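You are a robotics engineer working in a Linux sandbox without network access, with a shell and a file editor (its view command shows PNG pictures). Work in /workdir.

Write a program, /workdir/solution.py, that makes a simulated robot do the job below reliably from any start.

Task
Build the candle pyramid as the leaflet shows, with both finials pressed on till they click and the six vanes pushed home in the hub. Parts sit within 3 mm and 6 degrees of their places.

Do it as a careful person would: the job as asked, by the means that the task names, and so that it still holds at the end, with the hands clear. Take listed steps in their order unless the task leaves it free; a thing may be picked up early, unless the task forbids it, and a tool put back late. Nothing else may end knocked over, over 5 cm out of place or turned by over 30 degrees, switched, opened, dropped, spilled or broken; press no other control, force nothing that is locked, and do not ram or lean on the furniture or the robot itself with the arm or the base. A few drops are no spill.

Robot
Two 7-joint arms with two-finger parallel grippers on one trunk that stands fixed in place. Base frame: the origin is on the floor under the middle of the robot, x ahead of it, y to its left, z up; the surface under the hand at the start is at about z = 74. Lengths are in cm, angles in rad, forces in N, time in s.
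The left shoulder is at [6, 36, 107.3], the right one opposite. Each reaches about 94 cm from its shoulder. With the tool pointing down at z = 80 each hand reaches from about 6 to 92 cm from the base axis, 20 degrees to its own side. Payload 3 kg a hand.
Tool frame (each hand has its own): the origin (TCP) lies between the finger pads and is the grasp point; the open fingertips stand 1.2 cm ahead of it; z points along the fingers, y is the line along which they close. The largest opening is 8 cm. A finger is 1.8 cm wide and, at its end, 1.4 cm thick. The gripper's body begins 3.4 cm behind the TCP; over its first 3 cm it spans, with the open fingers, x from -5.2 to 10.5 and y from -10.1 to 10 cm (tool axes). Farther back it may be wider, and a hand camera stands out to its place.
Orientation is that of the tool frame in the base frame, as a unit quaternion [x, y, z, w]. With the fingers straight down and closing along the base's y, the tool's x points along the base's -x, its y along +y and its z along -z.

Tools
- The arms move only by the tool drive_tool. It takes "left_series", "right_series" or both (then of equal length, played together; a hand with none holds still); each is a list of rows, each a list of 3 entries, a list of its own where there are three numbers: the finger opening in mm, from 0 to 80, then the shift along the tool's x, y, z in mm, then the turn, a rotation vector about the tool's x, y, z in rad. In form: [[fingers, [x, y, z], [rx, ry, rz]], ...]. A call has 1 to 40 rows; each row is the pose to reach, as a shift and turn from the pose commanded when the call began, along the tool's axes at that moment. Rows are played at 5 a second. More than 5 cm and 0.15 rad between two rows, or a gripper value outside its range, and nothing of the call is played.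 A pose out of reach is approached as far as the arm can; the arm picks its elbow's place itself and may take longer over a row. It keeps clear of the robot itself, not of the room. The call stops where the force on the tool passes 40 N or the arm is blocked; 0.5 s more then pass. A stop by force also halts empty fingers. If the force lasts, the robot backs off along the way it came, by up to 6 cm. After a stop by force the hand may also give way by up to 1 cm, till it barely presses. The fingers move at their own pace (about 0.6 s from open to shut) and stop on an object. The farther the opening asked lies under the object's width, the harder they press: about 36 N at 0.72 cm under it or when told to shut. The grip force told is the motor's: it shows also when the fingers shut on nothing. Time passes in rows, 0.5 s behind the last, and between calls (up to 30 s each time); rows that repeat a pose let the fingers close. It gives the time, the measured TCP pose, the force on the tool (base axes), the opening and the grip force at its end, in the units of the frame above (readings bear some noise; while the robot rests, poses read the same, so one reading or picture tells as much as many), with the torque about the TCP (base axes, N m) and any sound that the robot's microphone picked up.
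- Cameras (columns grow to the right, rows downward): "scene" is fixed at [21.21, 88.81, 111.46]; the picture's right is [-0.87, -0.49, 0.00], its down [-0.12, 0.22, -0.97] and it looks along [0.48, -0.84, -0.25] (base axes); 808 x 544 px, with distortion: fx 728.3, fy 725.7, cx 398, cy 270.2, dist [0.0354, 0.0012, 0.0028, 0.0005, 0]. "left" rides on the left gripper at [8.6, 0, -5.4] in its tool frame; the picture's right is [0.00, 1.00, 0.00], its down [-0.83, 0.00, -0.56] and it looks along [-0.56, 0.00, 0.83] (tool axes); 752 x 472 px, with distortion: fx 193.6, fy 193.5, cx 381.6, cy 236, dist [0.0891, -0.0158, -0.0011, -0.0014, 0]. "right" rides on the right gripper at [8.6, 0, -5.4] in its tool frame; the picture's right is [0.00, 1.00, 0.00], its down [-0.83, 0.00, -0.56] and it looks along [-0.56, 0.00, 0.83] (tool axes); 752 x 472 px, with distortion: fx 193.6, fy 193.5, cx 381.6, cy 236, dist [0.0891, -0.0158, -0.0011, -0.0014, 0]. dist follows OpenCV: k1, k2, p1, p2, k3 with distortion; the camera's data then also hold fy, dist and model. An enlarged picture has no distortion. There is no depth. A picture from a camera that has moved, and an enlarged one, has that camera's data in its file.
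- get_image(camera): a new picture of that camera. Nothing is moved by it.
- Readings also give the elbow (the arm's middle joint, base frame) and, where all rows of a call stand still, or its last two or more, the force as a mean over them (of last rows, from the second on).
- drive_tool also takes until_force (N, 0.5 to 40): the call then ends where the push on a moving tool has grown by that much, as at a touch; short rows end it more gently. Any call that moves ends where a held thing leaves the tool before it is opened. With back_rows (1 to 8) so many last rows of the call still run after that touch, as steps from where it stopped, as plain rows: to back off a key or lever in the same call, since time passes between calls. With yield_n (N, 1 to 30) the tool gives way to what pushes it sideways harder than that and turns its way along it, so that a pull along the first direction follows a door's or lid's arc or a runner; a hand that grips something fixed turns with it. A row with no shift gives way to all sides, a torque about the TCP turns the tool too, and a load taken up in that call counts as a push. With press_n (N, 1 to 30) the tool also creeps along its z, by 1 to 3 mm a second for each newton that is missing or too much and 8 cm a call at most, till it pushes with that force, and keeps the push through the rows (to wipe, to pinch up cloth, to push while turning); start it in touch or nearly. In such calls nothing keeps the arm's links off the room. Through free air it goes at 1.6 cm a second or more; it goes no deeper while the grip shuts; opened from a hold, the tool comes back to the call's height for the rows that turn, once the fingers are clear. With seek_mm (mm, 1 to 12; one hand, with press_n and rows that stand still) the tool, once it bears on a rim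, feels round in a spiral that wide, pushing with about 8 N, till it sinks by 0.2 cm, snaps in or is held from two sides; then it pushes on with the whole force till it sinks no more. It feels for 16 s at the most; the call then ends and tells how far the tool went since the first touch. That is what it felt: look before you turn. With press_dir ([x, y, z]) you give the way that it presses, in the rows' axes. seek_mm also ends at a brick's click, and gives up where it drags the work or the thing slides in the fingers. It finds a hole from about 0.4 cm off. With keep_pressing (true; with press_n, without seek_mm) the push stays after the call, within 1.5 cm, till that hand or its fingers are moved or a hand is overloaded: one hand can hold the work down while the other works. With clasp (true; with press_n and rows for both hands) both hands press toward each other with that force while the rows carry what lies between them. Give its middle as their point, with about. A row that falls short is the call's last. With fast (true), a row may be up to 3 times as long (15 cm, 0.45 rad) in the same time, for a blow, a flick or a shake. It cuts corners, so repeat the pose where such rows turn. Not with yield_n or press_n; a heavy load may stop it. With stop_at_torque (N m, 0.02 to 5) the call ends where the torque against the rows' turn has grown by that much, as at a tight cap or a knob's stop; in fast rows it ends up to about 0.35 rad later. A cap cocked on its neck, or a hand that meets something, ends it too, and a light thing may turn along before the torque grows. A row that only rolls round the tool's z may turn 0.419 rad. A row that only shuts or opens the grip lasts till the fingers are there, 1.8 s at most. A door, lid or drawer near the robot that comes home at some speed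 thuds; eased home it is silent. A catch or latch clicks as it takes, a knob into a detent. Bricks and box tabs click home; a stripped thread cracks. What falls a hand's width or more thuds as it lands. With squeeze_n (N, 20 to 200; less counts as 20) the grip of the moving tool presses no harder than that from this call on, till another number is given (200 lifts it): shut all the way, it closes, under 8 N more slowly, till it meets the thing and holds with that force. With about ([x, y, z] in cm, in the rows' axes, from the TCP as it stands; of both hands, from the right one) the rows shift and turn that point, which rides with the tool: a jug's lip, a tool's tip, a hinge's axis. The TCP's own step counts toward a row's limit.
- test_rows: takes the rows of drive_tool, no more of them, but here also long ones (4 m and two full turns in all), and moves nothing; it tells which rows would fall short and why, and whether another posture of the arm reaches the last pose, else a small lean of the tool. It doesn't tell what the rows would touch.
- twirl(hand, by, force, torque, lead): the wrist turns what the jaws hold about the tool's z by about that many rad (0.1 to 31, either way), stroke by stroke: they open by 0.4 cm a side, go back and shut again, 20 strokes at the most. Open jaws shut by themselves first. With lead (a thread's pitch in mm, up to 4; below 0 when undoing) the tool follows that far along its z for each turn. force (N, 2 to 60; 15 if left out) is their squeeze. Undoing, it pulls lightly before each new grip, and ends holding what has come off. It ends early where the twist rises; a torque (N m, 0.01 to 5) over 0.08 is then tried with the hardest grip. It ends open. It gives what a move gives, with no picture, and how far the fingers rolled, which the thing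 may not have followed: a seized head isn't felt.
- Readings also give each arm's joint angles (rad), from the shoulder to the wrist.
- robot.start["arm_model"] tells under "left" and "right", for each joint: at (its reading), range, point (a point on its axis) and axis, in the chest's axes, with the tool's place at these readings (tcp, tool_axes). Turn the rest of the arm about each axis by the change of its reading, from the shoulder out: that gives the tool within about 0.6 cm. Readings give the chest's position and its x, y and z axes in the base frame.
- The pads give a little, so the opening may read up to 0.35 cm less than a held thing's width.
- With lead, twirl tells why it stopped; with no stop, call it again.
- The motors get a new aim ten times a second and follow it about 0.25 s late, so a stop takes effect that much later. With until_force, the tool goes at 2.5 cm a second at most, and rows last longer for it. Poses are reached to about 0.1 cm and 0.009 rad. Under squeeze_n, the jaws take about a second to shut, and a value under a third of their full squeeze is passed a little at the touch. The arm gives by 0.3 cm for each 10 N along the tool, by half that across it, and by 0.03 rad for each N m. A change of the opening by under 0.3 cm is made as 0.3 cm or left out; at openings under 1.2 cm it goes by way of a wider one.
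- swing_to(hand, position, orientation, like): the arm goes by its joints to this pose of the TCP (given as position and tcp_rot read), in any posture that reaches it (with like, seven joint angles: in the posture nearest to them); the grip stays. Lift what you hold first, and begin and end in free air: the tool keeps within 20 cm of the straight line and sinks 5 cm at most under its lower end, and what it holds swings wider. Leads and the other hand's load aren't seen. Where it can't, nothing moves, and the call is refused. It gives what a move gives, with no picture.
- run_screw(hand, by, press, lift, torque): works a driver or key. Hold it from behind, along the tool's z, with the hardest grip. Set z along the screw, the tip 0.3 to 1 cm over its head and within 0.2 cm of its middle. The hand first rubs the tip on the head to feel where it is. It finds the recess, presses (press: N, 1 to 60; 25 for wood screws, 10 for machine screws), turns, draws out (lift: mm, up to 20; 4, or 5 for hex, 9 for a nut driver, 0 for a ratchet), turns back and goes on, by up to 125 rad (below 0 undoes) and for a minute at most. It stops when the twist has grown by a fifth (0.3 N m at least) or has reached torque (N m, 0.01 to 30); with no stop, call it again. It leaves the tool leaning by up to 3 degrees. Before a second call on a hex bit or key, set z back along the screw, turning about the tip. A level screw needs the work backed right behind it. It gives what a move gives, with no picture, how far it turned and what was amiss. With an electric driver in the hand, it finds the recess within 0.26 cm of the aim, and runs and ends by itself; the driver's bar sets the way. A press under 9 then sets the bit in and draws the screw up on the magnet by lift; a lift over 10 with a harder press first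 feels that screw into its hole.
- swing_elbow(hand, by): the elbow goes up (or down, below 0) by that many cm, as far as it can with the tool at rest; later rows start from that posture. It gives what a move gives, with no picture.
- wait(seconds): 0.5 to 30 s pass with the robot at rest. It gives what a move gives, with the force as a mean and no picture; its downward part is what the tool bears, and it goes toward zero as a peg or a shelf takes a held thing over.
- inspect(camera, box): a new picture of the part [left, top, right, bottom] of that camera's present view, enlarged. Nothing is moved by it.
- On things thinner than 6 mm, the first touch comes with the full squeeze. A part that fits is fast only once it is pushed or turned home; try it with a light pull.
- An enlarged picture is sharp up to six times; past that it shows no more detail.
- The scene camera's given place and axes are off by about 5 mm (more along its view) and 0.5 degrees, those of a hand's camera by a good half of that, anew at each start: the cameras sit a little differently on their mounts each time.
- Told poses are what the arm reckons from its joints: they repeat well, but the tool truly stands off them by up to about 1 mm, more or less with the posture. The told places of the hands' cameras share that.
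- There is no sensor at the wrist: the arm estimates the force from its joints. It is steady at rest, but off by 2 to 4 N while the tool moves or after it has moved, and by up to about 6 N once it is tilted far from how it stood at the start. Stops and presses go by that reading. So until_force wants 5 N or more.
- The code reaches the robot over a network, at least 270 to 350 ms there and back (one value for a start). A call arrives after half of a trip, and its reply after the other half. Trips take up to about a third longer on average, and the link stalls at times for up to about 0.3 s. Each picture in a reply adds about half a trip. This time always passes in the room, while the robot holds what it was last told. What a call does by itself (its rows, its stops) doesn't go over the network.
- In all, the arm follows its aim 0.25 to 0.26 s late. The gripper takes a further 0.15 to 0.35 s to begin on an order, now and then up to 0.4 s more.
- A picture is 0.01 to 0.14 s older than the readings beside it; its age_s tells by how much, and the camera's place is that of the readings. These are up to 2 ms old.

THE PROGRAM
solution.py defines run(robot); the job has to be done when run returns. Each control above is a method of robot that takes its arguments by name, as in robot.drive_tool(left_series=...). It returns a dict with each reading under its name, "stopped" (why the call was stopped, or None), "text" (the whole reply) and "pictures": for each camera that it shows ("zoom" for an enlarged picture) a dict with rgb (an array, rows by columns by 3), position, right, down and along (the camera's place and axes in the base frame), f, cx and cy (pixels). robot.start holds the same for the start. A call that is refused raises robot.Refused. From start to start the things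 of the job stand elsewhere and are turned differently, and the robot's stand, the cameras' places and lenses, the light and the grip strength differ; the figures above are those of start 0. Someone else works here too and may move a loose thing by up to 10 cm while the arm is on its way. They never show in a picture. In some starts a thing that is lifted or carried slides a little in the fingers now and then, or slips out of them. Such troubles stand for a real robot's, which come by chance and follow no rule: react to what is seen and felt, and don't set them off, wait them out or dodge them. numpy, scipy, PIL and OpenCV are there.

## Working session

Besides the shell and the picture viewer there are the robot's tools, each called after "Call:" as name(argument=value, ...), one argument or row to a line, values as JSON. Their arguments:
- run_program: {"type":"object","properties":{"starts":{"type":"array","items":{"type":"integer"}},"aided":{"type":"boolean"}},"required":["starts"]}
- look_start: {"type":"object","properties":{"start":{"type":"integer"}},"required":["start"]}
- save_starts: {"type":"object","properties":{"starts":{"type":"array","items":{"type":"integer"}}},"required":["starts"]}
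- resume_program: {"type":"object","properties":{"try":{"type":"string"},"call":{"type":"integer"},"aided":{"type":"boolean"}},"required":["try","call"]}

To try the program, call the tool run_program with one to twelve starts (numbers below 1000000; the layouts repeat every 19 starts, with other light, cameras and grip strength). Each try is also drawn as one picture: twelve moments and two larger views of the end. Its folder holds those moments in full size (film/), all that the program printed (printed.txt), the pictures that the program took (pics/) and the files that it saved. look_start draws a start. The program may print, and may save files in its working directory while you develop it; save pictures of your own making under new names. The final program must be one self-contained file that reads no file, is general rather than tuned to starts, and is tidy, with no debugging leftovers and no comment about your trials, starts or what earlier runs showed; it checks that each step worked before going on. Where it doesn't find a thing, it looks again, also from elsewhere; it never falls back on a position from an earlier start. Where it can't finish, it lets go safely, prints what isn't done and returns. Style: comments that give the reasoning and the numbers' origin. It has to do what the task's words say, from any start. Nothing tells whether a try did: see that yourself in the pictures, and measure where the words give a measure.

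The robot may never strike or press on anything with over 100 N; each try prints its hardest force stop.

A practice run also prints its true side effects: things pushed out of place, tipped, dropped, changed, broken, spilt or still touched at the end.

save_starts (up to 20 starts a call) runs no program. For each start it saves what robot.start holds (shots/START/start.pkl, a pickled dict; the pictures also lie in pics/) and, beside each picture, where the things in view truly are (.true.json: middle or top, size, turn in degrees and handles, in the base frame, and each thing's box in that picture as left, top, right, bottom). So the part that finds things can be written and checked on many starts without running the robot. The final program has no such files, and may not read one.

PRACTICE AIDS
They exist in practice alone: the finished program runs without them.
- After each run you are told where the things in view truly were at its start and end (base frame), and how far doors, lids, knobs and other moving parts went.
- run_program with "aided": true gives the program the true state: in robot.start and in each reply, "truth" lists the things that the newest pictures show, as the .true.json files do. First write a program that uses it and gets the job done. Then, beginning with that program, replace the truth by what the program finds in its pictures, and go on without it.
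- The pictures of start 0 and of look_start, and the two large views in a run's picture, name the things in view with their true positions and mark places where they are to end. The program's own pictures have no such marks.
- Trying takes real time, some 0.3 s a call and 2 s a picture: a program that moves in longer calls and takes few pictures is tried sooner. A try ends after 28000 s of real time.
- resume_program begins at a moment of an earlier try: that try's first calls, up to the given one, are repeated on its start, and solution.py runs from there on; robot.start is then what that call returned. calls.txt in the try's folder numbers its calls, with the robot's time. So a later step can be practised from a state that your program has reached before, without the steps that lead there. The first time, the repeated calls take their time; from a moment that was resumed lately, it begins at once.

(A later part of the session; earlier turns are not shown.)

```bash
cd /workdir; cat src/h_plan.py src/c_parts.py src/a_core.py; tail -22 src/g_robot.py
```

```text
# ---------------------------------------------------------------- choosing grasps

# Points of each part that the middle of the pads may take, the best first. They lie on straight
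# stretches, where a pad touches along a line and the part cannot swivel.
HOLDS = {
    BASE: [cup + 3.45 * Z for cup in CUPS],
    TURNTABLE: [14.2 * Z, 11 * Z, 6.4 * Z],
    TREE: [2.3 * Z, 3.65 * Z, 4.5 * Z],
    CANDLE: [4 * Z, 3.1 * Z],
    POST: [11.2 * Z, 4.6 * Z],
    CROSSBAR: [x * X + 1.05 * Z for x in (2.8, -2.8, 1.4, -1.4, 4.8, -4.8)],  # between its holes
    FINIAL: [1.1 * Z, 1.4 * Z],
    HUB: [1.35 * Z, 1.8 * Z],
    VANE: [5.55 * X + 0.4 * Z],  # between the rails that it lies on, and clear of their floor
}
PAD = 0.3  # the middle of the pads lies this far ahead of the TCP
SPARE = 0.35  # each finger opens this far beyond the part
PATIENCE = 90  # seconds that the search for a detour may take; one that exists turns up in far less
APPROACH = 5  # a grasp begins this far back along the fingers, where the camera sees the part well

# A hand is to take a part, with the tool at grip in the part's frame, and bring it to a place.
# It comes down offside by so much along the tool's y, so that one finger draws the part in.
Plan = collections.namedtuple("Plan", "cost part place hand grip offside posture")


class Place:
    """Where a part is to go: a pose on its seat (or in the room), and how deep it slides in."""

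    def __init__(self, model, seat, local, depth=0.0, turns=None):
        self.model, self.seat, self.local, self.depth = model, seat, local, depth
        self.out = X if model is VANE and seat else local[2, :3]  # in the part's axes
        turns = range(0, 360, model.period or 20) if turns is None else turns
        self.turns = [turn(self.out, a) for a in turns]  # all of these look alike, or will do

    @property
    def pose(self):
        return self.seat.pose @ self.local if self.seat else self.local

    def above(self, height, turned=np.eye(4)):
        """The part's pose when it has this far still to go."""
        return self.pose @ turned @ frame(height * self.out)

    def shortfall(self, part):
        return apply(inverse(self.pose), part.pose[:3, 3]) @ self.out

    def holds(self, part):
        """Whether a part is home, which the task allows 0.3 for, or a finial ready to be clicked."""
        return self.shortfall(part) < (0.65 if self.model is FINIAL else 0.24)


def span(model, grip):
    """The width of a part between the pads."""
    x, y, z = apply(inverse(grip), model.points).T
    between = (abs(x) < 0.85) & (abs(z - PAD) < 0.87) & (abs(y) < 3.2)
    return 2 * abs(y[between]).max(initial=0)


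def grip_at(hold, spun=0, pitch=0, aside=0):
    """A positive pitch leans the hand with its camera on top; aside holds nearer the fingertips."""
    return frame(hold) @ turn(Z, spun) @ shift(x=aside) @ turn(Y, pitch) @ DOWN @ shift(z=-PAD)


@functools.cache
def grips(model):
    """(cost, grip) for all the ways to hold a part."""
    if model is VANE:  # the hand has to lean, or its body would meet the next vane in the hub
        leaning = [(cost, grip_at(HOLDS[VANE][0], spun, pitch))
                   for cost, spun, pitch in ((0, 180, -30), (1, 180, -25), (3, 0, 45))]
        return leaning + [(6, grip_at(5.55 * X + 0.78 * Z, spun)) for spun in (0, 180)]  # off the table
    if model is BASE:  # closing toward its middle, the pads bear its weight squarely
        return [(0, grip_at(hold, bearing(hold) + side, pitch))
                for hold in HOLDS[BASE] for side in (90, -90) for pitch in range(-30, 31, 15)]
    return [(rank / 2 + 4 * aside, grip_at(hold, spun, pitch, aside * np.sign(pitch)))
            for rank, hold in enumerate(HOLDS[model]) for spun in range(0, 360, 20 if model.round else 180)
            for pitch in np.arange(-135, 136, 7.5) for aside in (0, 0.35, 0.6)
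            if abs(pitch) > 40 or not (aside or pitch % 15)]


def way_out(model, pose):
    """A vane leaves the hub along its length, an upright part along its axis, any other upward."""
    if model is VANE and pose[2, 3] > TABLE + 15:
        return pose[:3, 0]
    return pose[:3, 2] if pose[2, 2] > 0.99 else Z


def levelled(model, pose):
    """The same pose of a round thing that lies, turned about its axis so that its y is level."""
    if not model.round or model.period or pose[2, 2] > 0.999:
        return pose
    return pose @ turn(Z, bearing(pose[2, :2]))


class Planner:
    """Weighs the ways to take a part and to bring it to a place; slack is given up of the room."""

    def __init__(self, arms, part, place, slack=0.0):
        self.part, self.model, self.place, self.slack = part, part.model, place, slack
        self.others, self.balks = arms.obstacles([part]), arms.balks
        self.known = {}

    def ease(self, hand, tool, onward, room):
        """(cost, posture) for a pose that the hand fits at with this much room."""
        key = hand, (tool.round(1) + 0).tobytes()
            self.known[key] = self.others.posture(hand, tool, onward)
        cost, joints = self.known[key]
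        return cost + 4 * max(0.6 - room + self.slack, 0), joints

    def room(self, tools, gap):
        least = np.inf
        for tool in tools:
            least = min(least, self.others.hand_room(tool, gap) + self.slack)
            if least < 0:
                break
        return least

    def taking(self, pose, grip, offside):
        """(tool, the poses before and after it, room for the hand)."""
        width = span(self.model, grip)
        gap, way = width + 2 * (SPARE + abs(offside)), [shift(0, offside, -z) for z in (0, 1.5, 3, APPROACH)]
        tools = [pose @ grip @ step for step in way]
        lifted = frame(2.5 * way_out(self.model, pose)) @ tools[0]
        room = -1 if any(remoteness(tools[0], balk) < 2 for balk in self.balks) else self.room(tools, gap)
        if room > 0:
            own = (Gripper(grip @ step, gap).room(self.model.skin) for step in way)
            room = min(room, self.room([lifted], width)) if min(own) > 0 else -1
        return tools[0], [tools[-1], lifted], room

    def placing(self, grip, turned):
        """The same for setting the part in."""
        tool = self.place.above(0, turned) @ grip
        key = (tool.round(1) + 0).tobytes()
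            width, heights = span(self.model, grip), np.linspace(0, self.place.depth + 2, 4)[1:]
            hovers = [self.place.above(height, turned) @ grip for height in heights]
            room = self.room([tool @ shift(z=-z) for z in (0, 2, 4)], width + 2 * SPARE)
            room = min(room, self.room(hovers, width)) if room > 0 else room
            self.known[key] = tool, [hovers[-1], tool @ shift(z=-4)], room

    def best_turn(self, hand, grip):
        """(cost, turn, posture) of the easiest way to place the part with this grip."""
        best = np.inf, None, None
        for turned in self.place.turns:
            tool, onward, room = self.placing(grip, turned)
            if room > 0:
                cost, joints = self.ease(hand, tool, onward, room)
                if cost < best[0]:
                    best = cost, turned, joints
        return best

    def candidates(self, pose):
        """(cost, grip, offside), the least leaning first; no hand points up, or closes up and down."""
        found = []
        for cost, grip in grips(self.model):
            here, there = (p[2, :3] @ grip[:3, :3] for p in (pose, self.place.pose))
            if max(here[2], there[2]) < 0.1 and abs(here[1]) < 0.4:
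                cost += (angle(here, -Z) + angle(there, -Z)) / 50 + 3 * abs(here[1])
                # A crossbar that lies close to the leaflet or the wall leaves no room over itself.
                found += [(cost + 1.5 * abs(offside), grip, offside)
                          for offside in ((0, 1.3, -1.3, 2.5, -2.5) if self.model is CROSSBAR else (0,))]
        return sorted(found, key=lambda candidate: candidate[0])

    def plan(self, pose=None):
        """The best plan for the part as it lies, or if it lay at this pose; None if there is none."""
        pose, best, least = self.part.pose if pose is None else pose, None, np.inf
        hands = [hand for hand in HANDS if norm(apply(pose, self.model.middle) - SHOULDER[hand]) < 100]
        for cost, grip, offside in self.candidates(pose) if hands else ():
            if cost + 3 > least:  # two easy postures cost about 3 together
                break
            tool, onward, room = self.taking(pose, grip, offside)
            for hand in hands if room > 0 else ():
                there = self.best_turn(hand, grip)[0]
                if cost + there + 1.5 < least:
                    here, joints = self.ease(hand, tool, onward, room)
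                    if cost + here + there < least:
                        least = cost + here + there
                        best = Plan(least, self.part, self.place, hand, grip, offside, joints)
        return best


def room_at(spots, points, table):
    """How far each spot of the table is from these points, and from the table's near edge."""
    return np.minimum(cKDTree(points[:, :2]).query(spots)[0], spots[:, 0] - table[0, 0] + 4)


def building_site(arms, base):
    """The best place for the base, near both hands and with room all round; None if it can stay."""
    spots = np.array([base.pose[:2, 3], *itertools.product(range(38, 65), range(-18, 19))], float)
    # A hand that takes a round part needs some 8 cm beside it, as it can turn its thin side to the
    # pyramid. At a vane or the crossbar it has no such choice.
    room = room_at(spots, arms.obstacles([base]).points, arms.table) - BASE.radius
    hands = [Gripper(part.pose @ min(grips(part.model), key=lambda grip: grip[0] + grip[1][2, 2])[1], 4).skin
             for part in arms.things if part.model in (VANE, CROSSBAR)]
    clash = 11.5 - room_at(spots, np.vstack(hands + [np.zeros(3)]), arms.table)  # the fan reaches 10.2
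    cost = (norm(spots - (48, 0)) / 6) ** 2 + ((8 - room).clip(0) / 2.5) ** 2 + 10 * clash.clip(0)
    cost[1:] += 3 + 100 * (room[1:] < 1.5) + 100 * (spots[1:, 0] < arms.table[0, 0] + 11)
    if cost.argmin() == 0:  # moving it is worth it only for a clear gain
        return None
    return Place(BASE, None, shift(*spots[cost.argmin()], TABLE), turns=range(0, 360, 20))


def waiting_poses(arms, part):
    """Poses on free spots of the table in which a part can wait for another grasp."""
    spots = np.array(list(itertools.product(range(36, 72, 2), range(-44, 45, 2))), float)
    room = room_at(spots, arms.obstacles([part]).points, arms.table + 8) - part.model.radius
    cost = norm(spots - (50, 22 * np.sign(part.middle[1]))) / 8 + (11 - room).clip(0)
    order = np.argsort(cost)[:(room > 3).sum()]
    for spot in spots[order[thinned(spots[order], 16)][:3]]:
        for tilt in tilts(part.model):
            # A tree or a post that has fallen would hardly stay upright on its peg again.
            if tilt or part.model not in (TREE, POST) or part.pose[2, 2] > 0.9:
                rest = levelled(part.model, resting(part.model, tilt))
                rest = frame(-apply(rest, part.model.middle) * (1, 1, 0)) @ rest
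                yaws = range(0, 360, 30) if tilt or not part.model.round else [0]
                yield [shift(*spot) @ turn(Z, yaw) @ rest for yaw in yaws]


def detour(arms, part, place, slack):
    """A plan to lay a part down so that a second grasp can bring it to its place."""
    if not Planner(arms, part, Place(part.model, None, part.pose, turns=[0]), slack).plan():
        return None  # it cannot even be taken up
    onward, deadline = Planner(arms, part, place, slack), time.process_time() + PATIENCE
    for poses in [arms.vacated] if part.model is VANE else waiting_poses(arms, part):
        plans = [(onward.plan(pose), pose) for pose in poses if time.process_time() < deadline]
        for _, pose in sorted((pair for pair in plans if pair[0]), key=lambda pair: pair[0].cost)[:4]:
            turns = range(0, 360, 20) if part.model.round and pose[2, 2] > 0.999 else [0]
            plan = Planner(arms, part, Place(part.model, None, pose, turns=turns), slack).plan()
            if plan:
                return plan
    return None


def turning_grip(arms, thing, degrees):
    """(hand, grip, posture) to turn the turntable by its spindle, or the hub between its vanes."""
    hold = 2.35 * Z if thing.model is HUB else HOLDS[TURNTABLE][0]
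    obstacles, best = arms.obstacles(), (np.inf, None, None, None)
    for hand, spun in itertools.product(HANDS, range(0, 360, 60)):
        grip = grip_at(hold, spun)
        start, middle, end = (thing.pose @ turn(Z, degrees * share) @ grip for share in (0, 0.5, 1))
        cost, joints = obstacles.posture(hand, middle, [start, end])
        if cost < best[0]:
            best = cost, hand, grip, joints
    if best[1] is None:
        raise Trouble(f"no hand can turn the {thing.model.name}")
    return best[1:]

def slot_rim(slot):
    """The mouth of a slot, 1.05 by 0.35, on the hub's round side."""
    corners = [(0, 0.525 * u, 0.175 * v) for u, v in
               ((1, 1), (0, 1), (-1, 1), (-1, -1), (0, -1), (1, -1), (1, 1))]
    rim = apply(slot, corners)
    outward = slot[:3, 0]
    return rim + outward * (HUB_RADIUS - norm(rim[:, :2]))[:, None], outward


# All sizes were measured by fitting these outlines to close pictures from several sides.
# A model's origin is under its lowest point, and its z points up as it stands in the pyramid.
CUPS = [turn(Z, a)[:3, 0] * 7.4 for a in (50, 130, 230, 310)]
POST_HOLES = [7 * X, -7 * X]
TREE_HOLES = [turn(Z, a)[:3, 0] * 3.35 for a in (0, 120, 240)]
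HUB_RADIUS = 2.7
SLOTS = [turn(Z, a) @ shift(HUB_RADIUS, 0, 1.3) @ turn(Y, -8) @ turn(X, 30)  # x leads out of the mouth
         for a in range(0, 360, 60)]

BASE = Model(
    "base", "brown",
    [Solid([(0.6, 9.2), (0.95, 9.55), (1.8, 9.55), (2.4, 9.2)]), Solid([(2.4, 0.95), (2.9, 0.95)])]
    + [Solid([(2.4, 1.04), (3.64, 1.04), (3.76, 1.15), (3.8, 1.15)], frame(cup)) for cup in CUPS],
    [circle(cup + 3.8 * Z, 0.87) for cup in CUPS] + [circle(2.79 * Z, 0.31)]
    + [circle(hole + 2.28 * Z, 0.41) for hole in POST_HOLES], spacing=0.16, period=180)
TURNTABLE = Model(
    "turntable", "pale",
    [Solid([(0, 0.19), (0.15, 0.3), (1.6, 0.3), (1.6, 0.9), (1.9, 0.9)]),
     Solid([(1.9, 4.8), (2.08, 5), (2.72, 5), (2.9, 4.8)]),
     Solid([(2.9, 0.61), (7.7, 0.61), (8.25, 0.3), (16.55, 0.3), (16.7, 0.19)])],
    [circle(hole + 2.78 * Z, 0.41) for hole in TREE_HOLES], period=120)
TREE = Model("tree", "green", [Solid([
    (0, 0.22), (0.22, 0.4), (0.68, 0.4), (0.68, 0.7), (1.1, 0.7), (1.29, 1.19), (2.3, 1.14),
    (2.79, 0.64), (2.99, 0.95), (3.39, 0.82), (3.97, 0.49), (4.17, 0.7), (4.66, 0.68),
    (5.26, 0.43), (5.6, 0.08)])])
CANDLE = Model("candle", "red", [Solid([(0, 0.57), (0.15, 0.69), (5.15, 0.69), (5.8, 0.3)])])
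POST = Model("post", "pale", [Solid([
    (0, 0.27), (0.16, 0.4), (1.3, 0.4), (1.3, 0.85), (2.16, 0.85), (2.59, 0.55), (3.33, 0.71),
    (4.33, 0.91), (6.03, 0.75), (9.12, 0.52), (9.55, 0.72), (9.81, 0.8), (10.06, 0.74),
    (10.52, 0.54), (11.12, 0.8), (11.8, 0.8), (11.8, 0.4), (13.86, 0.4), (14.1, 0.22)])])
CROSSBAR = Model(
    "crossbar", "brown",
    [slab([(-8.3, 0.37), (-7.98, 0.88), (-7.4, 1.08), (7.4, 1.08), (7.98, 0.88), (8.3, 0.37)], 0, 1.35)],
    [circle(hole + 1.23 * Z, 0.42) for hole in POST_HOLES] + [circle(1.23 * Z, 0.34)], period=180)
FINIAL = Model("finial", "pale", [Solid([(0, 0.79), (0.26, 0.88), (1.19, 0.87), (2.02, 0.1)])])
HUB = Model(
    "hub", "brown",
    [Solid([(0, 2.5), (0.2, HUB_RADIUS), (2.2, HUB_RADIUS), (2.4, 2.4), (2.6, 0.8), (3, 0.02)])],
    [slot_rim(slot) for slot in SLOTS], period=60)
VANE = Model("vane", "pale", [slab(  # the origin is at the tip of its tang
    [(0, 0.34), (0.25, 0.49), (2, 0.49), (4, 1.34), (7.8, 1.44), (8.6, 1.1), (9, 0.39)],
    -0.145, 0.145)], period=360)

# What the parts come on, and the leaflet on its prop: the hands have to keep clear of these.
CANDLE_RACK = Model("candle rack", "pale", [block(9.5, 22, 2)], spacing=0.2, period=180)
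POST_RACK = Model("post rack", "pale", [block(4.5, 26, 2.75)], spacing=0.2, period=180)
RAILS = Model("vane rails", "pale",
              [block(0.8, 30, 1.2, -2), block(0.8, 30, 1.2, 2), block(3.2, 30, 0.3)],
              spacing=0.15, period=180)
LEAFLET = Model("leaflet", "white", [Solid([(0, 13.8), (26.6, 0.1)], thickness=42)], spacing=0.4,
                period=180)

FIXTURES = {CANDLE_RACK: CANDLE, POST_RACK: POST, RAILS: VANE, LEAFLET: None}  # and what each bears
KIT = {BASE: 1, TURNTABLE: 1, POST: 2, VANE: 6, CROSSBAR: 1, HUB: 1, TREE: 3, CANDLE: 4, FINIAL: 2}

# Tilts (about y) in which each part comes to rest, and the heights of what it may stand on:
# the table, the bottom of a rack's hole or the rails.
RESTS = {
    TURNTABLE: [(0, 0), (22, 0), (0, 1.2), (22, 0.8), (109, 0)],
    TREE: [(0, 0), (103, 0)],
    CANDLE: [(0, 0.8), (0, 0), (90, 0)],
    POST: [(0, 1.5), (0, 0), (90, 0)],
    FINIAL: [(0, 0), (90, 0), (133, 0)],
    HUB: [(0, 0), (90, 0), (180, 0)],
    VANE: [(0, 1.2), (0, 0), (14, 0), (-14, 0)],
}
LEDGES = (2.4, 2, 1.2, 4.2)  # where else a fallen part may lie: base, candle rack, rails, turntable


def tilts(model):
    return list(dict.fromkeys(tilt for tilt, _ in RESTS.get(model, [(0, 0)])))


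def resting(model, tilt, floor=0.0):
    """The pose of a model at rest at the origin of the table."""
    pose = turn(Y, tilt)
    lowest = 0 if tilt == 0 and model is not VANE else apply(pose, model.points)[:, 2].min()
    return shift(z=TABLE + floor - lowest) @ pose
"""Builds the candle pyramid in the order of its leaflet.

Every part has a measured model. Wide pictures from both hands show roughly where the parts lie;
before each grasp and each insertion the models are fitted to the edges in an enlarged picture.
Grasps are chosen so that the hand reaches, and is clear, both where the part lies and where it goes.
Lengths are in cm, forces in N, angles in degrees unless a name or comment says otherwise.
"""
import collections
import functools
import itertools
import time

import cv2
import numpy as np
from scipy import ndimage
from scipy.spatial import cKDTree
from scipy.spatial.transform import Rotation

TABLE = 74.0  # height of the table top, as the task gives it
HANDS = ("left", "right")
OTHER = {"left": "right", "right": "left"}
SIDE = {"left": 1, "right": -1}
X, Y, Z = np.eye(3)


class Trouble(Exception):
    """A step did not go as it should; the text says what was seen or felt."""


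class NoWay(Trouble):
    """An arm cannot get to a pose; nothing has moved."""


# ---------------------------------------------------------------- poses (4 x 4 matrices)

def norm(v):
    return np.linalg.norm(v, axis=-1)


def unit(v):
    v = np.asarray(v, float)
    return v / np.maximum(norm(v), 1e-12)[..., None]


def frame(place=(0, 0, 0), axes=np.eye(3)):
    pose = np.eye(4)
    pose[:3, :3], pose[:3, 3] = axes, place
    return pose


def shift(x=0.0, y=0.0, z=0.0):
    return frame((x, y, z))


def turn(axis, degrees):
    return frame(axes=Rotation.from_rotvec(unit(axis) * np.radians(degrees)).as_matrix())


def inverse(pose):
    return frame(-pose[:3, :3].T @ pose[:3, 3], pose[:3, :3].T)


def apply(pose, points):
    return np.asarray(points, float) @ pose[:3, :3].T + pose[:3, 3]


def motion(six):
    """The pose made of a shift and a rotation vector (rad)."""
    return frame(six[:3], Rotation.from_rotvec(six[3:]).as_matrix())


def remoteness(a, b):
    """How far apart two poses are, counting a turn by what it moves at 5 cm."""
    return norm(difference(a, b) * (1, 1, 1, 5, 5, 5))


def difference(start, end):
    """Shift and rotation vector (rad) from one pose to another, in the first one's axes."""
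    step = inverse(start) @ end
    return np.r_[step[:3, 3], Rotation.from_matrix(step[:3, :3]).as_rotvec()]


def angle(a, b):
    return np.degrees(np.arccos(np.clip(unit(a) @ unit(b), -1, 1)))


def bearing(v):
    return np.degrees(np.arctan2(v[1], v[0]))


def swing(a, b):
    """The least turn that takes direction a to direction b."""
    axis = np.cross(a, b)
    if norm(axis) < 1e-9:
        axis = np.cross(a, X if abs(unit(a)[0]) < 0.9 else Y)
    return turn(axis, angle(a, b))


def about(point, pose):
    """The same turn, made about a point."""
    return frame(point) @ pose @ frame(-np.asarray(point, float))


DOWN = turn(Y, 180)  # fingers straight down, closing along y, the camera on the robot's side
    def wide_view(self, hand):
        view = self.picture(hand, np.r_[0, 0, PICTURE])
        mask, gripper = np.zeros(view.blind.shape, np.uint8), self.gripper(hand)
        for centre, half in zip(gripper.centres[:7], gripper.halves[:7] + 0.1):
            corners = apply(gripper.pose, centre + half * np.array(list(itertools.product((1, -1), repeat=3))))
            cv2.fillConvexPoly(mask, cv2.convexHull(view.project(corners)[0].clip(-2e4, 2e4).astype(np.int32)), 1)
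        held = [thing.skin for thing, _ in self.load.values()]
        view.blind = (mask > 0) | silhouette(view, np.vstack([self.gripper(OTHER[hand]).skin, *held]), 0.8)
        return view

    def calibrate(self, hand):
        """Finds how the camera really sits, from the open fingers; False if their edges fit badly."""
        self.fingers(hand, 8)
        views = [self.picture(hand, (left, 285, left + 200, 411)) for left in (170, 393)]
        for view in views:
            view.pose = MOUNT
        fingers = Thing(OPEN_FINGERS, np.eye(4))
        slide(fingers, views, (0.9, 0.7, 0.9), 0.1)
        share = fit(fingers, views, [0.5] * 6, 0.2)
        note("calibrate", share)
        self.mount[hand] = inverse(fingers.pose) @ MOUNT
        return share > 0.6
```

```bash
cd /workdir; cat src/e_survey.py src/d_view.py
```

```text
# ---------------------------------------------------------------- finding things in wide pictures

# Colours as (log red/green, log blue/green), less those of the table in the same camera, which
# takes the cast of light and camera away. Each runs along a line from glare to shade.
COLOURS = {
    "table": [(-0.05, 0.06), (0.04, -0.05)],
    "white": [(0.11, -0.14), (0.14, -0.21)],
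    "pale": [(0.18, -0.31), (0.33, -0.57)],
    "brown": [(0.37, -0.29), (0.6, -0.58)],
    "green": [(-0.17, -0.32), (-0.42, -0.55)],
    "red": [(0.85, -0.45), (1.45, -0.33)],
}
MUTE = len(COLOURS)  # a pixel that has no vote


def chroma(view):
    logs = np.log(cv2.GaussianBlur(view.rgb.astype(np.float32), (0, 0), 0.6) + 6)
    return logs[..., [0, 2]] - logs[..., [1]]


def table_chroma(views):
    """The table's colour: it fills most of the plane in front of the robot, and is the bluest."""
    plane = np.array(list(itertools.product(range(38, 90), range(-50, 50), [TABLE])), float)
    samples = []
    for view in views:
        index, seen = view.cells(view.project(plane)[0])
        samples.append(chroma(view)[index][seen])
    samples = np.vstack(samples)
    return np.median(samples[samples[:, 1] > np.percentile(samples[:, 1], 40)], 0)


def classify(view, table):
    """For each pixel, the number of the nearest colour."""
    tint, distances = chroma(view) - np.float32(table), []
    for start, end in np.float32(list(COLOURS.values())):
        share = ((tint - start) @ (end - start) / norm(end - start) ** 2).clip(0, 1)
        distances.append(norm(tint - start - share[..., None] * (end - start)))
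    return np.where(view.blind, MUTE, np.argmin(distances, 0)).astype(np.uint8)


def silhouette(view, points, size):
    """The pixels covered by balls of this radius (cm) about the points."""
    mask = np.zeros((view.height, view.width), np.uint8)
    pixels, depth = view.project(points)
    radii = size * view.f / depth + 1
    shown = (depth > 1) & (abs(pixels - view.centre).max(1) < view.width)
    for (u, v), radius in zip(np.round(pixels[shown]).astype(int).tolist(), radii[shown]):
        cv2.circle(mask, (u, v), round(radius), 1, -1)
    return mask > 0


class Votes:
    """Tells for each cell of the space over the table what share of the views show a colour there."""

    CELL = 0.5
    CORNER = np.array([20, -70, TABLE + 0.15])
    SHAPE = (192, 280, 32)

    def __init__(self, views, area=None):
        self.views, self.pixels = views, []
        cells = (np.indices(self.SHAPE).reshape(3, -1).T * self.CELL + self.CORNER).astype(np.float32)
        for view in views:
            view.known = np.zeros_like(view.blind)
            (row, column), seen = view.cells(view.project(cells)[0])
            self.pixels.append(np.where(seen, row * view.width + column, -1).astype(np.int32))
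        self.over_table = np.ones(self.SHAPE[:2] + (1,), bool)
        self.table = self.table_top() if area is None else area  # two corners of what is searched
        spots = cells.reshape(*self.SHAPE, 3)[:, :, :1, :2]
        self.over_table = ((spots >= self.table[0]) & (spots <= self.table[1])).all(-1)

    def table_top(self):
        top = self.share("table")[..., 0] > 0.5
        xs, ys = (np.flatnonzero(n > 0.2 * n.max()) for n in (top.sum(1), top.sum(0)))
        return np.array([(xs[0], ys[0]), (xs[-1], ys[-1])]) * self.CELL + self.CORNER[:2]

    def share(self, colour):
        """A cell needs three views to be placed in depth: two count for less, and one is no vote."""
        number = list(COLOURS).index(colour)
        ayes, votes = np.zeros((2, len(self.pixels[0])), np.uint8)
        for view, pixels in zip(self.views, self.pixels):
            shown = np.where(view.known & (view.colours == number), MUTE, view.colours)
            shown = np.append(shown, MUTE).astype(np.uint8)[pixels]
            ayes += shown == number
            votes += shown != MUTE
        ayes, votes = ayes.reshape(self.SHAPE), votes.reshape(self.SHAPE)
        return np.where(self.over_table & (votes > 1), ayes / np.float32(3).clip(votes), np.nan)

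    def showing(self, thing):
        """The five nearest of the views that take a thing in."""
        views = [view for view in self.views if view.cells(view.project(thing.middle)[0])[1]]
        return sorted(views, key=lambda view: norm(view.eye - thing.middle))[:5]

    def claim(self, thing):
        """Marks the pixels that a known thing accounts for: they speak for no other."""
        for view in self.views:
            own = view.colours == list(COLOURS).index(thing.model.colour)
            if thing.model is LEAFLET:  # its print has all the colours of the parts
                own = view.colours != list(COLOURS).index("table")
            view.known |= own & silhouette(view, thing.skin, 2.2 * thing.model.spacing)

    def guesses(self, share, model, rest, near):
        """Likely poses of a resting model, best first: its colour inside it and not round it."""
        inside, outside = (apply(rest, p) - self.CORNER * Z for p in template(model, rest))
        centre = inside[norm(inside - np.median(inside, 0)).argmin()]
        layer = int(np.clip(round(centre[2] / self.CELL), 0, self.SHAPE[2] - 1))
        spots = np.argwhere(ndimage.binary_dilation(share[..., layer] > 0.55, iterations=round(min(model.radius, 6))))
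        if near is not None:
            spots = spots[norm(spots * self.CELL + self.CORNER[:2] - near[:2]) < model.radius]
        if not len(spots):
            return []
        spots, found = spots[thinned(spots, 1 + int(model.radius / 12))], []
        upright = abs(rest[2, 2]) > 0.999
        step = min(np.degrees(0.7 / norm((inside - centre)[:, :2]).max()), 20)
        turns = np.arange(0, model.period if upright else 360, step)
        if model is LEAFLET:
            turns = np.arange(-20, 20, step)  # it faces the robot
        for yaw in [0] if upright and model.round else turns:
            pose = turn(Z, yaw) @ frame(-centre * (1, 1, 0))
            score = self.mean(share, spots, apply(pose, inside), 0)
            best = np.flatnonzero(score > 0.5)
            score = score[best] - self.mean(share, spots[best], apply(pose, outside), 1)
            order = np.argsort(-score)[:(score > 0.25).sum()]
            for i in order[thinned(spots[best[order]], 4)][:25] if len(order) else ():
                place = spots[best[i]] * self.CELL + self.CORNER[:2]
                found.append((score[i], shift(*place) @ pose @ rest))
        poses = [pose for _, pose in sorted(found, key=lambda guess: -guess[0])]
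        return [p for p in poses if (np.diff([self.table[0], apply(p, model.middle)[:2], self.table[1]], axis=0) > 0).all()]

    def mean(self, share, spots, points, doubt):
        """The mean share at the points about each spot; where under half vote, doubt fills in."""
        cells = np.round(points / self.CELL).astype(int)
        x, y = ((spots[:, [i]] + cells[:, i]).clip(0, self.SHAPE[i] - 1) for i in (0, 1))
        votes = share[x, y, cells[:, 2].clip(0, self.SHAPE[2] - 1)]
        known = (~np.isnan(votes)).sum(1)
        lacking = (0.5 * len(points) - known).clip(0)
        return (np.nansum(votes, 1) + doubt * lacking) / (known + lacking)


def template(model, rest):
    """Points just inside a resting model's own colour, and points 0.8 cm beside it."""
    skin, normals = model.skin, model.normals
    height, rise = apply(rest, skin)[:, 2] - TABLE, normals @ rest[2, :3]
    low = height < Votes.CELL * Votes.SHAPE[2]
    if model is TURNTABLE:
        low &= skin[:, 2] < 3  # the spindle is seen against the disc, so it tells nothing
    if model is LEAFLET:
        low &= (height < 1.5) & (skin[:, 0] < -8)  # only its foot is seen against the table
    inside = (skin - 0.2 * normals)[low & ((rise > -0.5) | (model is LEAFLET))]
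    beside = unit(normals - rise[:, None] * rest[2, :3])
    outside = (skin + 0.8 * beside)[low & (abs(rise) < 0.6)]
    outside = outside[~model.holds(outside, 0.5)]
    return [points[::len(points) // 90 + 1] for points in (inside, outside)]


def agreement(thing, views):
    """The share of a thing's surface that has its colour; nil if known things account for that."""
    model, right, new = thing.model, [], 0
    points = apply(thing.pose, model.skin - 0.1 * model.normals)
    normals = model.normals @ thing.pose[:3, :3].T
    for view in views:
        index, seen = view.cells(view.project(points)[0])
        seen &= (normals * unit(view.eye - points)).sum(1) > 0.3
        same = view.colours[index] == list(COLOURS).index(model.colour)
        right += list(same[seen & (same | ~view.known[index])])  # others may stand in front of it
        new += (seen & same & ~view.known[index]).sum()
    return np.mean(right) if new > (0.04 if model in FIXTURES else 0.2) * len(right) else 0.0


def looseness(thing):
    """How far the pose of a loose thing may differ from the rest that it was taken to have."""
    if abs(thing.pose[2, 2]) < 0.9995 or thing.model in (TURNTABLE, VANE):
        return 1, 1, 0.5, 8, 8, 10
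    return 1, 1, 0.5 if thing.model in (CANDLE, POST) else 0.03, 0.5, 0.5, 10


def alike(model, a, b):
    """Whether two poses of a model are within reach of the same fit."""
    axis = 2 if model.round else 0
    turned = angle(a[:3, axis], b[:3, axis])
    if not model.round and model.period == 180:
        turned = min(turned, 180 - turned)
    return turned < 25 and norm(apply(a, model.middle) - apply(b, model.middle)) < 1 + model.radius / 6


def overlap(a, b):
    """Whether much of one thing lies in another (a candle in its rack has a fifth in it)."""
    if norm(a.middle - b.middle) > a.model.radius + b.model.radius:
        return False
    return b.model.holds(apply(inverse(b.pose), a.skin)).mean() > (0.06 if a.model is b.model else 0.35)


def merit(thing, votes, things, itself=None):
    """Fits a guess, and tells how well edges and colour bear it out: over 0.7 is beyond doubt."""
    model, others = thing.model, [other for other in things if other is not itself]
    views = votes.showing(thing)
    if not views:
        return 0.0
    reach = (2, 5, 0) if model in FIXTURES else (1, 1, 0)
    slide(thing, views, reach, 0.33, others, turn(Z, bearing(thing.pose[:3, 0])))
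    if model is TURNTABLE:
        lean(thing, views, 24, apply(thing.pose, 2.4 * Z), others)
    if model.round and model.period:
        spin(thing, views)
    return fit(thing, views, looseness(thing), 0.6, others) * agreement(thing, views) ** 0.5


def squared(thing):
    """The pose of a thing that stands about level, made exactly so: the fit tells height less well."""
    for tilt, floor in RESTS.get(thing.model, [(0, 0)]):
        rest = turn(Z, bearing(thing.pose[:3, 0])) @ resting(thing.model, tilt, floor)
        offset = thing.middle - apply(rest, thing.model.middle)
        if not tilt and angle(thing.pose[:3, 2], Z) < 6 and abs(offset[2]) < 0.65:
            return shift(*offset[:2]) @ rest
    return thing.pose


def find(votes, model, count, things, near=None):
    """Adds up to count more of a model to things, trying its usual rests first."""
    share, sure, unsure = votes.share(model.colour), [], []
    # A finial is some ten pixels wide: how it lies is left to a closer look.
    usual = [(0, 0)] if model is FINIAL else RESTS.get(model, [(0, 0)])
    fallen = list(itertools.product(dict(usual), LEDGES)) if model in RESTS else []
    for rank, rest in enumerate(usual + fallen):
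        if len(sure) == count or rank == len(usual) and len(sure + unsure) >= count:
            break
        tried = []
        for pose in votes.guesses(share, model, resting(model, *rest), near):
            thing = Thing(model, pose)
            if len(sure) == count or len(tried) > 6 + 3 * count:
                break
            if any(alike(model, pose, other) for other in tried) or any(
                    model.holds(apply(inverse(other.pose), thing.middle), 1.2) for other in sure):
                continue
            tried.append(pose)
            score = merit(thing, votes, things)
            note("merit", thing, score)
            thing.sure = score > 0.7 and rank < len(usual) and model is not FINIAL or model in FIXTURES
            if any(overlap(thing, other) for other in things + sure):
                continue
            if score > 0.7:
                sure.append(thing)
            elif score > (0.3 if model is FINIAL else 0.42) or model in FIXTURES:
                unsure.append((score, thing))
    for _, thing in sorted(unsure, key=lambda pair: -pair[0]):
        if len(sure) < count and not any(overlap(thing, other) for other in sure):
            sure.append(thing)
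    for thing in sure:
        thing.pose = squared(thing)
        things.append(thing)
        votes.claim(thing)


def lacking(things, model):
    return KIT.get(model, 1) - sum(thing.model is model for thing in things)


def find_all(votes, things):
    """Looks for whatever is not yet among the things; the easiest to tell come first."""
    for thing in things:
        votes.claim(thing)
    for model in (LEAFLET, BASE, CANDLE, TREE, CROSSBAR, HUB, POST, CANDLE_RACK, POST_RACK, TURNTABLE,
                  VANE, RAILS, FINIAL):
        borne = [thing.middle for thing in things if thing.model is FIXTURES.get(model)]
        if lacking(things, model):
            find(votes, model, lacking(things, model), things, np.median(borne, 0) if borne else None)
    for rack, part in itertools.product(things, things):
        if FIXTURES.get(rack.model) is part.model and part.model.round and part.pose[2, 2] > 0.999 \
                and rack.model.holds(apply(inverse(rack.pose), part.pose[:3, 3] + 0.2 * Z)):
            part.pose[2, 3] = TABLE + RESTS[part.model][0][1]  # it stands in a hole, not on the table


# ---------------------------------------------------------------- fitting models to pictures

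class View:
    """An undistorted picture and the pose of the camera that took it."""

    def __init__(self, picture, pose):
        self.rgb, self.pose = np.asarray(picture["rgb"]), pose
        self.f, self.centre = picture["f"], np.array([picture["cx"], picture["cy"]], float)
        self.height, self.width = self.rgb.shape[:2]
        self.blind = np.zeros((self.height, self.width), bool)  # where the robot is in the way
        self.hands = []  # the same for a close picture: the grippers as they stood
        # The root evens out contrast between light and shade; the blur takes the grain away.
        self.tones = cv2.GaussianBlur(np.sqrt(self.rgb.astype(np.float32) / 255), (0, 0), 0.8)

    @property
    def eye(self):
        return self.pose[:3, 3]

    def project(self, points):
        local = (points - self.eye) @ self.pose[:3, :3]
        depth = np.maximum(local[..., 2], 1e-3)
        return self.centre + self.f * local[..., :2] / depth[..., None], depth

    def cells(self, pixels):
        """Row and column indices of pixels, and which of them are in plain view."""
        u, v = np.moveaxis(np.round(pixels).clip(-1, 1e4).astype(int), -1, 0)
        index = v.clip(0, self.height - 1), u.clip(0, self.width - 1)
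        inside = (u > 1) & (u < self.width - 2) & (v > 1) & (v < self.height - 2)
        return index, inside & ~self.blind[index]

    def across(self, points, tangents):
        """Directions in the picture that stand square on these edges."""
        along = self.project(points + 0.01 * tangents)[0] - self.project(points)[0]
        return unit(along)[..., ::-1] * (1, -1)

    def lines(self, thing, others):
        """Indices of those edge points of a thing that nothing hides, a few pixels apart."""
        model = thing.model
        shown = model.lines(apply(inverse(thing.pose), self.eye))
        pixels, _ = self.project(apply(thing.pose, model.points[shown]))
        seen = self.cells(pixels)[1]
        shown = shown[seen][thinned(pixels[seen], 2.5)]
        shown = shown[::len(shown) // 700 + 1]
        for other in [thing] * bool(model.solids) + [o for o in others if o is not thing] + self.hands:
            # A mark may lie a little under its face, so it is tested from 0.3 cm above.
            raised = model.points[shown] + 0.3 * model.left[shown] * model.mark[shown, None]
            shown = shown[~other.hides(apply(thing.pose, raised), self.eye)]
        return shown

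    def match(self, thing, reach, others):
        """Looks for the thing's edges, up to reach (cm) across where its pose puts them.

        Gives the model's points, the normals and the pixels found, and how clear each edge was.
        """
        model, shown = thing.model, self.lines(thing, others)
        if not len(shown):
            return np.zeros((0, 3)), np.zeros((0, 2)), np.zeros((0, 2)), np.zeros(0)
        points = apply(thing.pose, model.points[shown])
        pixels, depth = self.project(points)
        normals = self.across(points, model.tangents[shown] @ thing.pose[:3, :3].T)
        along = normals[:, ::-1] * (-1, 1)
        span = max(reach * self.f / np.median(depth), 2.0)
        step = max(0.5, span / 40)
        offsets = step * np.arange(-int(span / step) - 3, int(span / step) + 4)
        strip = 0
        for aside in (-1.2, 0, 1.2):  # a mean along the edge tells it from grain
            grid = ((pixels + aside * along)[:, None] + offsets[:, None] * normals[:, None])
            grid = grid.astype(np.float32)
            strip = strip + cv2.remap(self.tones, grid[..., 0], grid[..., 1], cv2.INTER_CUBIC,
                                      borderMode=cv2.BORDER_REPLICATE) / 3
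        slope = norm(strip[:, 4:] - strip[:, :-4])
        before, peak, after = slope[:, :-2], slope[:, 1:-1], slope[:, 2:]
        offsets = offsets[3:-3]
        merit = peak * ((peak >= before) & (peak > after)) * np.exp(-(offsets / span) ** 2)
        rows, best = np.arange(len(shown)), merit.argmax(1)
        before, peak, after = before[rows, best], peak[rows, best], after[rows, best]
        between = 0.5 * (before - after) / np.minimum(before - 2 * peak + after, -1e-6)
        found = pixels + (offsets[best] + step * between.clip(-1, 1))[:, None] * normals
        # Grain makes slopes of about 0.01; an edge of 0.06 is beyond doubt.
        clarity = ((peak - 0.015) / 0.045).clip(0, 1) * (merit[rows, best] > 0)
        return model.points[shown], normals, found, clarity * self.cells(found)[1]


def fit(thing, views, spread, reach, others=(), pivot=None):
    """Moves a thing till its edges lie on those of the views; gives the share of them that do.

    spread says how far the present pose may be off along and about (degrees) the axes of pivot,
    which by default are the base frame's, at the thing's origin.
    """
    pivot = frame(thing.pose[:3, 3]) if pivot is None else pivot
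    local, before = inverse(pivot) @ thing.pose, thing.pose
    prior = 1 / np.r_[spread[:3], np.radians(spread[3:])] ** 2
    total, share = np.zeros(6), 0.0
    for span in np.r_[np.geomspace(reach, 0.06, 3 + int(5 * reach)), 0.06]:
        matches = [view.match(thing, span, others) for view in views]
        clarity = np.concatenate([m[3] for m in matches])
        if clarity.sum() < 12:
            return 0.0
        for _ in range(4):
            misses, slopes, grains = [], [], []
            for view, (points, normals, found, _) in zip(views, matches):
                points = apply(thing.pose, points)
                pixels, depth = view.project(points)
                misses.append(((found - pixels) * normals).sum(1) * depth / view.f)
                across = np.c_[normals, -((pixels - view.centre) * normals).sum(1) / view.f]
                across = across @ view.pose[:3, :3].T @ pivot[:3, :3]
                slopes.append(np.c_[across, np.cross(apply(inverse(pivot), points) - total[:3], across)])
                grains.append(np.hypot(0.6 * depth / view.f, 0.015))  # of the picture and the model
            miss, slope, grain = np.concatenate(misses), np.vstack(slopes), np.concatenate(grains)
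            scale = np.maximum(grain, span / 3)
            weight = clarity / (1 + (miss / scale) ** 2) ** 2 / scale ** 2
            weight *= min(1, 60 / clarity.sum())  # neighbours on an edge err alike
            normal = slope.T @ (weight[:, None] * slope) + np.diag(prior)
            change = np.linalg.solve(normal, slope.T @ (weight * miss) - prior * total)
            spun = Rotation.from_rotvec(change[3:]) * Rotation.from_rotvec(total[3:])
            total = np.r_[total[:3] + change[:3], spun.as_rotvec()]
            thing.pose = pivot @ motion(total) @ local
        share = np.mean((clarity > 0.2) & (abs(miss) < 1.7 * grain))
    if not thing.model.period:  # its turn about its own axis does not show, so it stays as it was
        thing.pose = frame(thing.pose[:3, 3], (swing(before[:3, 2], thing.pose[:3, 2]) @ before)[:3, :3])
    return share


def scan(thing, views, poses, step, others=(), marks=False):
    """Gives a thing the one of these poses, about step (cm) apart, that has most edge under it."""
    model, poses = thing.model, np.array(poses)
    turns = poses[:, :3, :3].transpose(0, 2, 1)
    score = -1e-3 * norm(poses[:, :3, 3] - thing.pose[:3, 3])
    for view in views:
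        shown = np.flatnonzero(model.mark) if marks else view.lines(thing, others)
        shown = shown[::len(shown) // 150 + 1]
        if not len(shown):
            continue
        points = model.points[shown] @ turns + poses[:, None, :3, 3]
        pixels, depth = view.project(points)
        normals = view.across(points, model.tangents[shown] @ turns)
        blur = max(0.5 * step * view.f / np.median(depth), 0.7)
        soft = cv2.GaussianBlur(view.tones, (0, 0), min(blur, 20))
        ahead, seen = view.cells(pixels + 1.5 * blur * normals)
        behind, seen_too = view.cells(pixels - 1.5 * blur * normals)
        if marks:
            seen &= (model.left[shown] @ turns * unit(view.eye - points)).sum(-1) > 0.2
        contrast = norm(soft[ahead] - soft[behind]).clip(0, 0.15) - 0.03
        score = score + (contrast * (seen & seen_too)).mean(1)
    thing.pose = poses[score.argmax()]


def slide(thing, views, reach, step, others=(), pivot=np.eye(4)):
    """Tries a grid of shifts, up to reach along each axis of pivot."""
    grid = itertools.product(*(step * np.arange(-int(r / step), int(r / step) + 1) for r in reach))
    scan(thing, views, [frame(pivot[:3, :3] @ g) @ thing.pose for g in grid], step, others)


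def lean(thing, views, reach, centre, others=()):
    """Tries leaning a long thing about a point, by up to reach degrees to all sides."""
    length = norm(thing.skin - centre).max()
    steps = np.arange(-np.radians(reach), np.radians(reach), 0.5 / length)
    leans = [np.r_[0, 0, 0, thing.pose[:3, :2] @ pair] for pair in itertools.product(steps, steps)]
    scan(thing, views, [about(centre, motion(six)) @ thing.pose for six in leans], 0.5, others)


def spin(thing, views):
    """Finds how a round thing is turned about its axis, from its holes, cups or slots."""
    model = thing.model
    step = 0.15 / norm(model.points[model.mark, :2]).max()
    turns = np.arange(-model.period / 2, model.period / 2, np.degrees(step))
    scan(thing, views, [thing.pose @ turn(Z, a) for a in turns], 0.15, marks=True)
```

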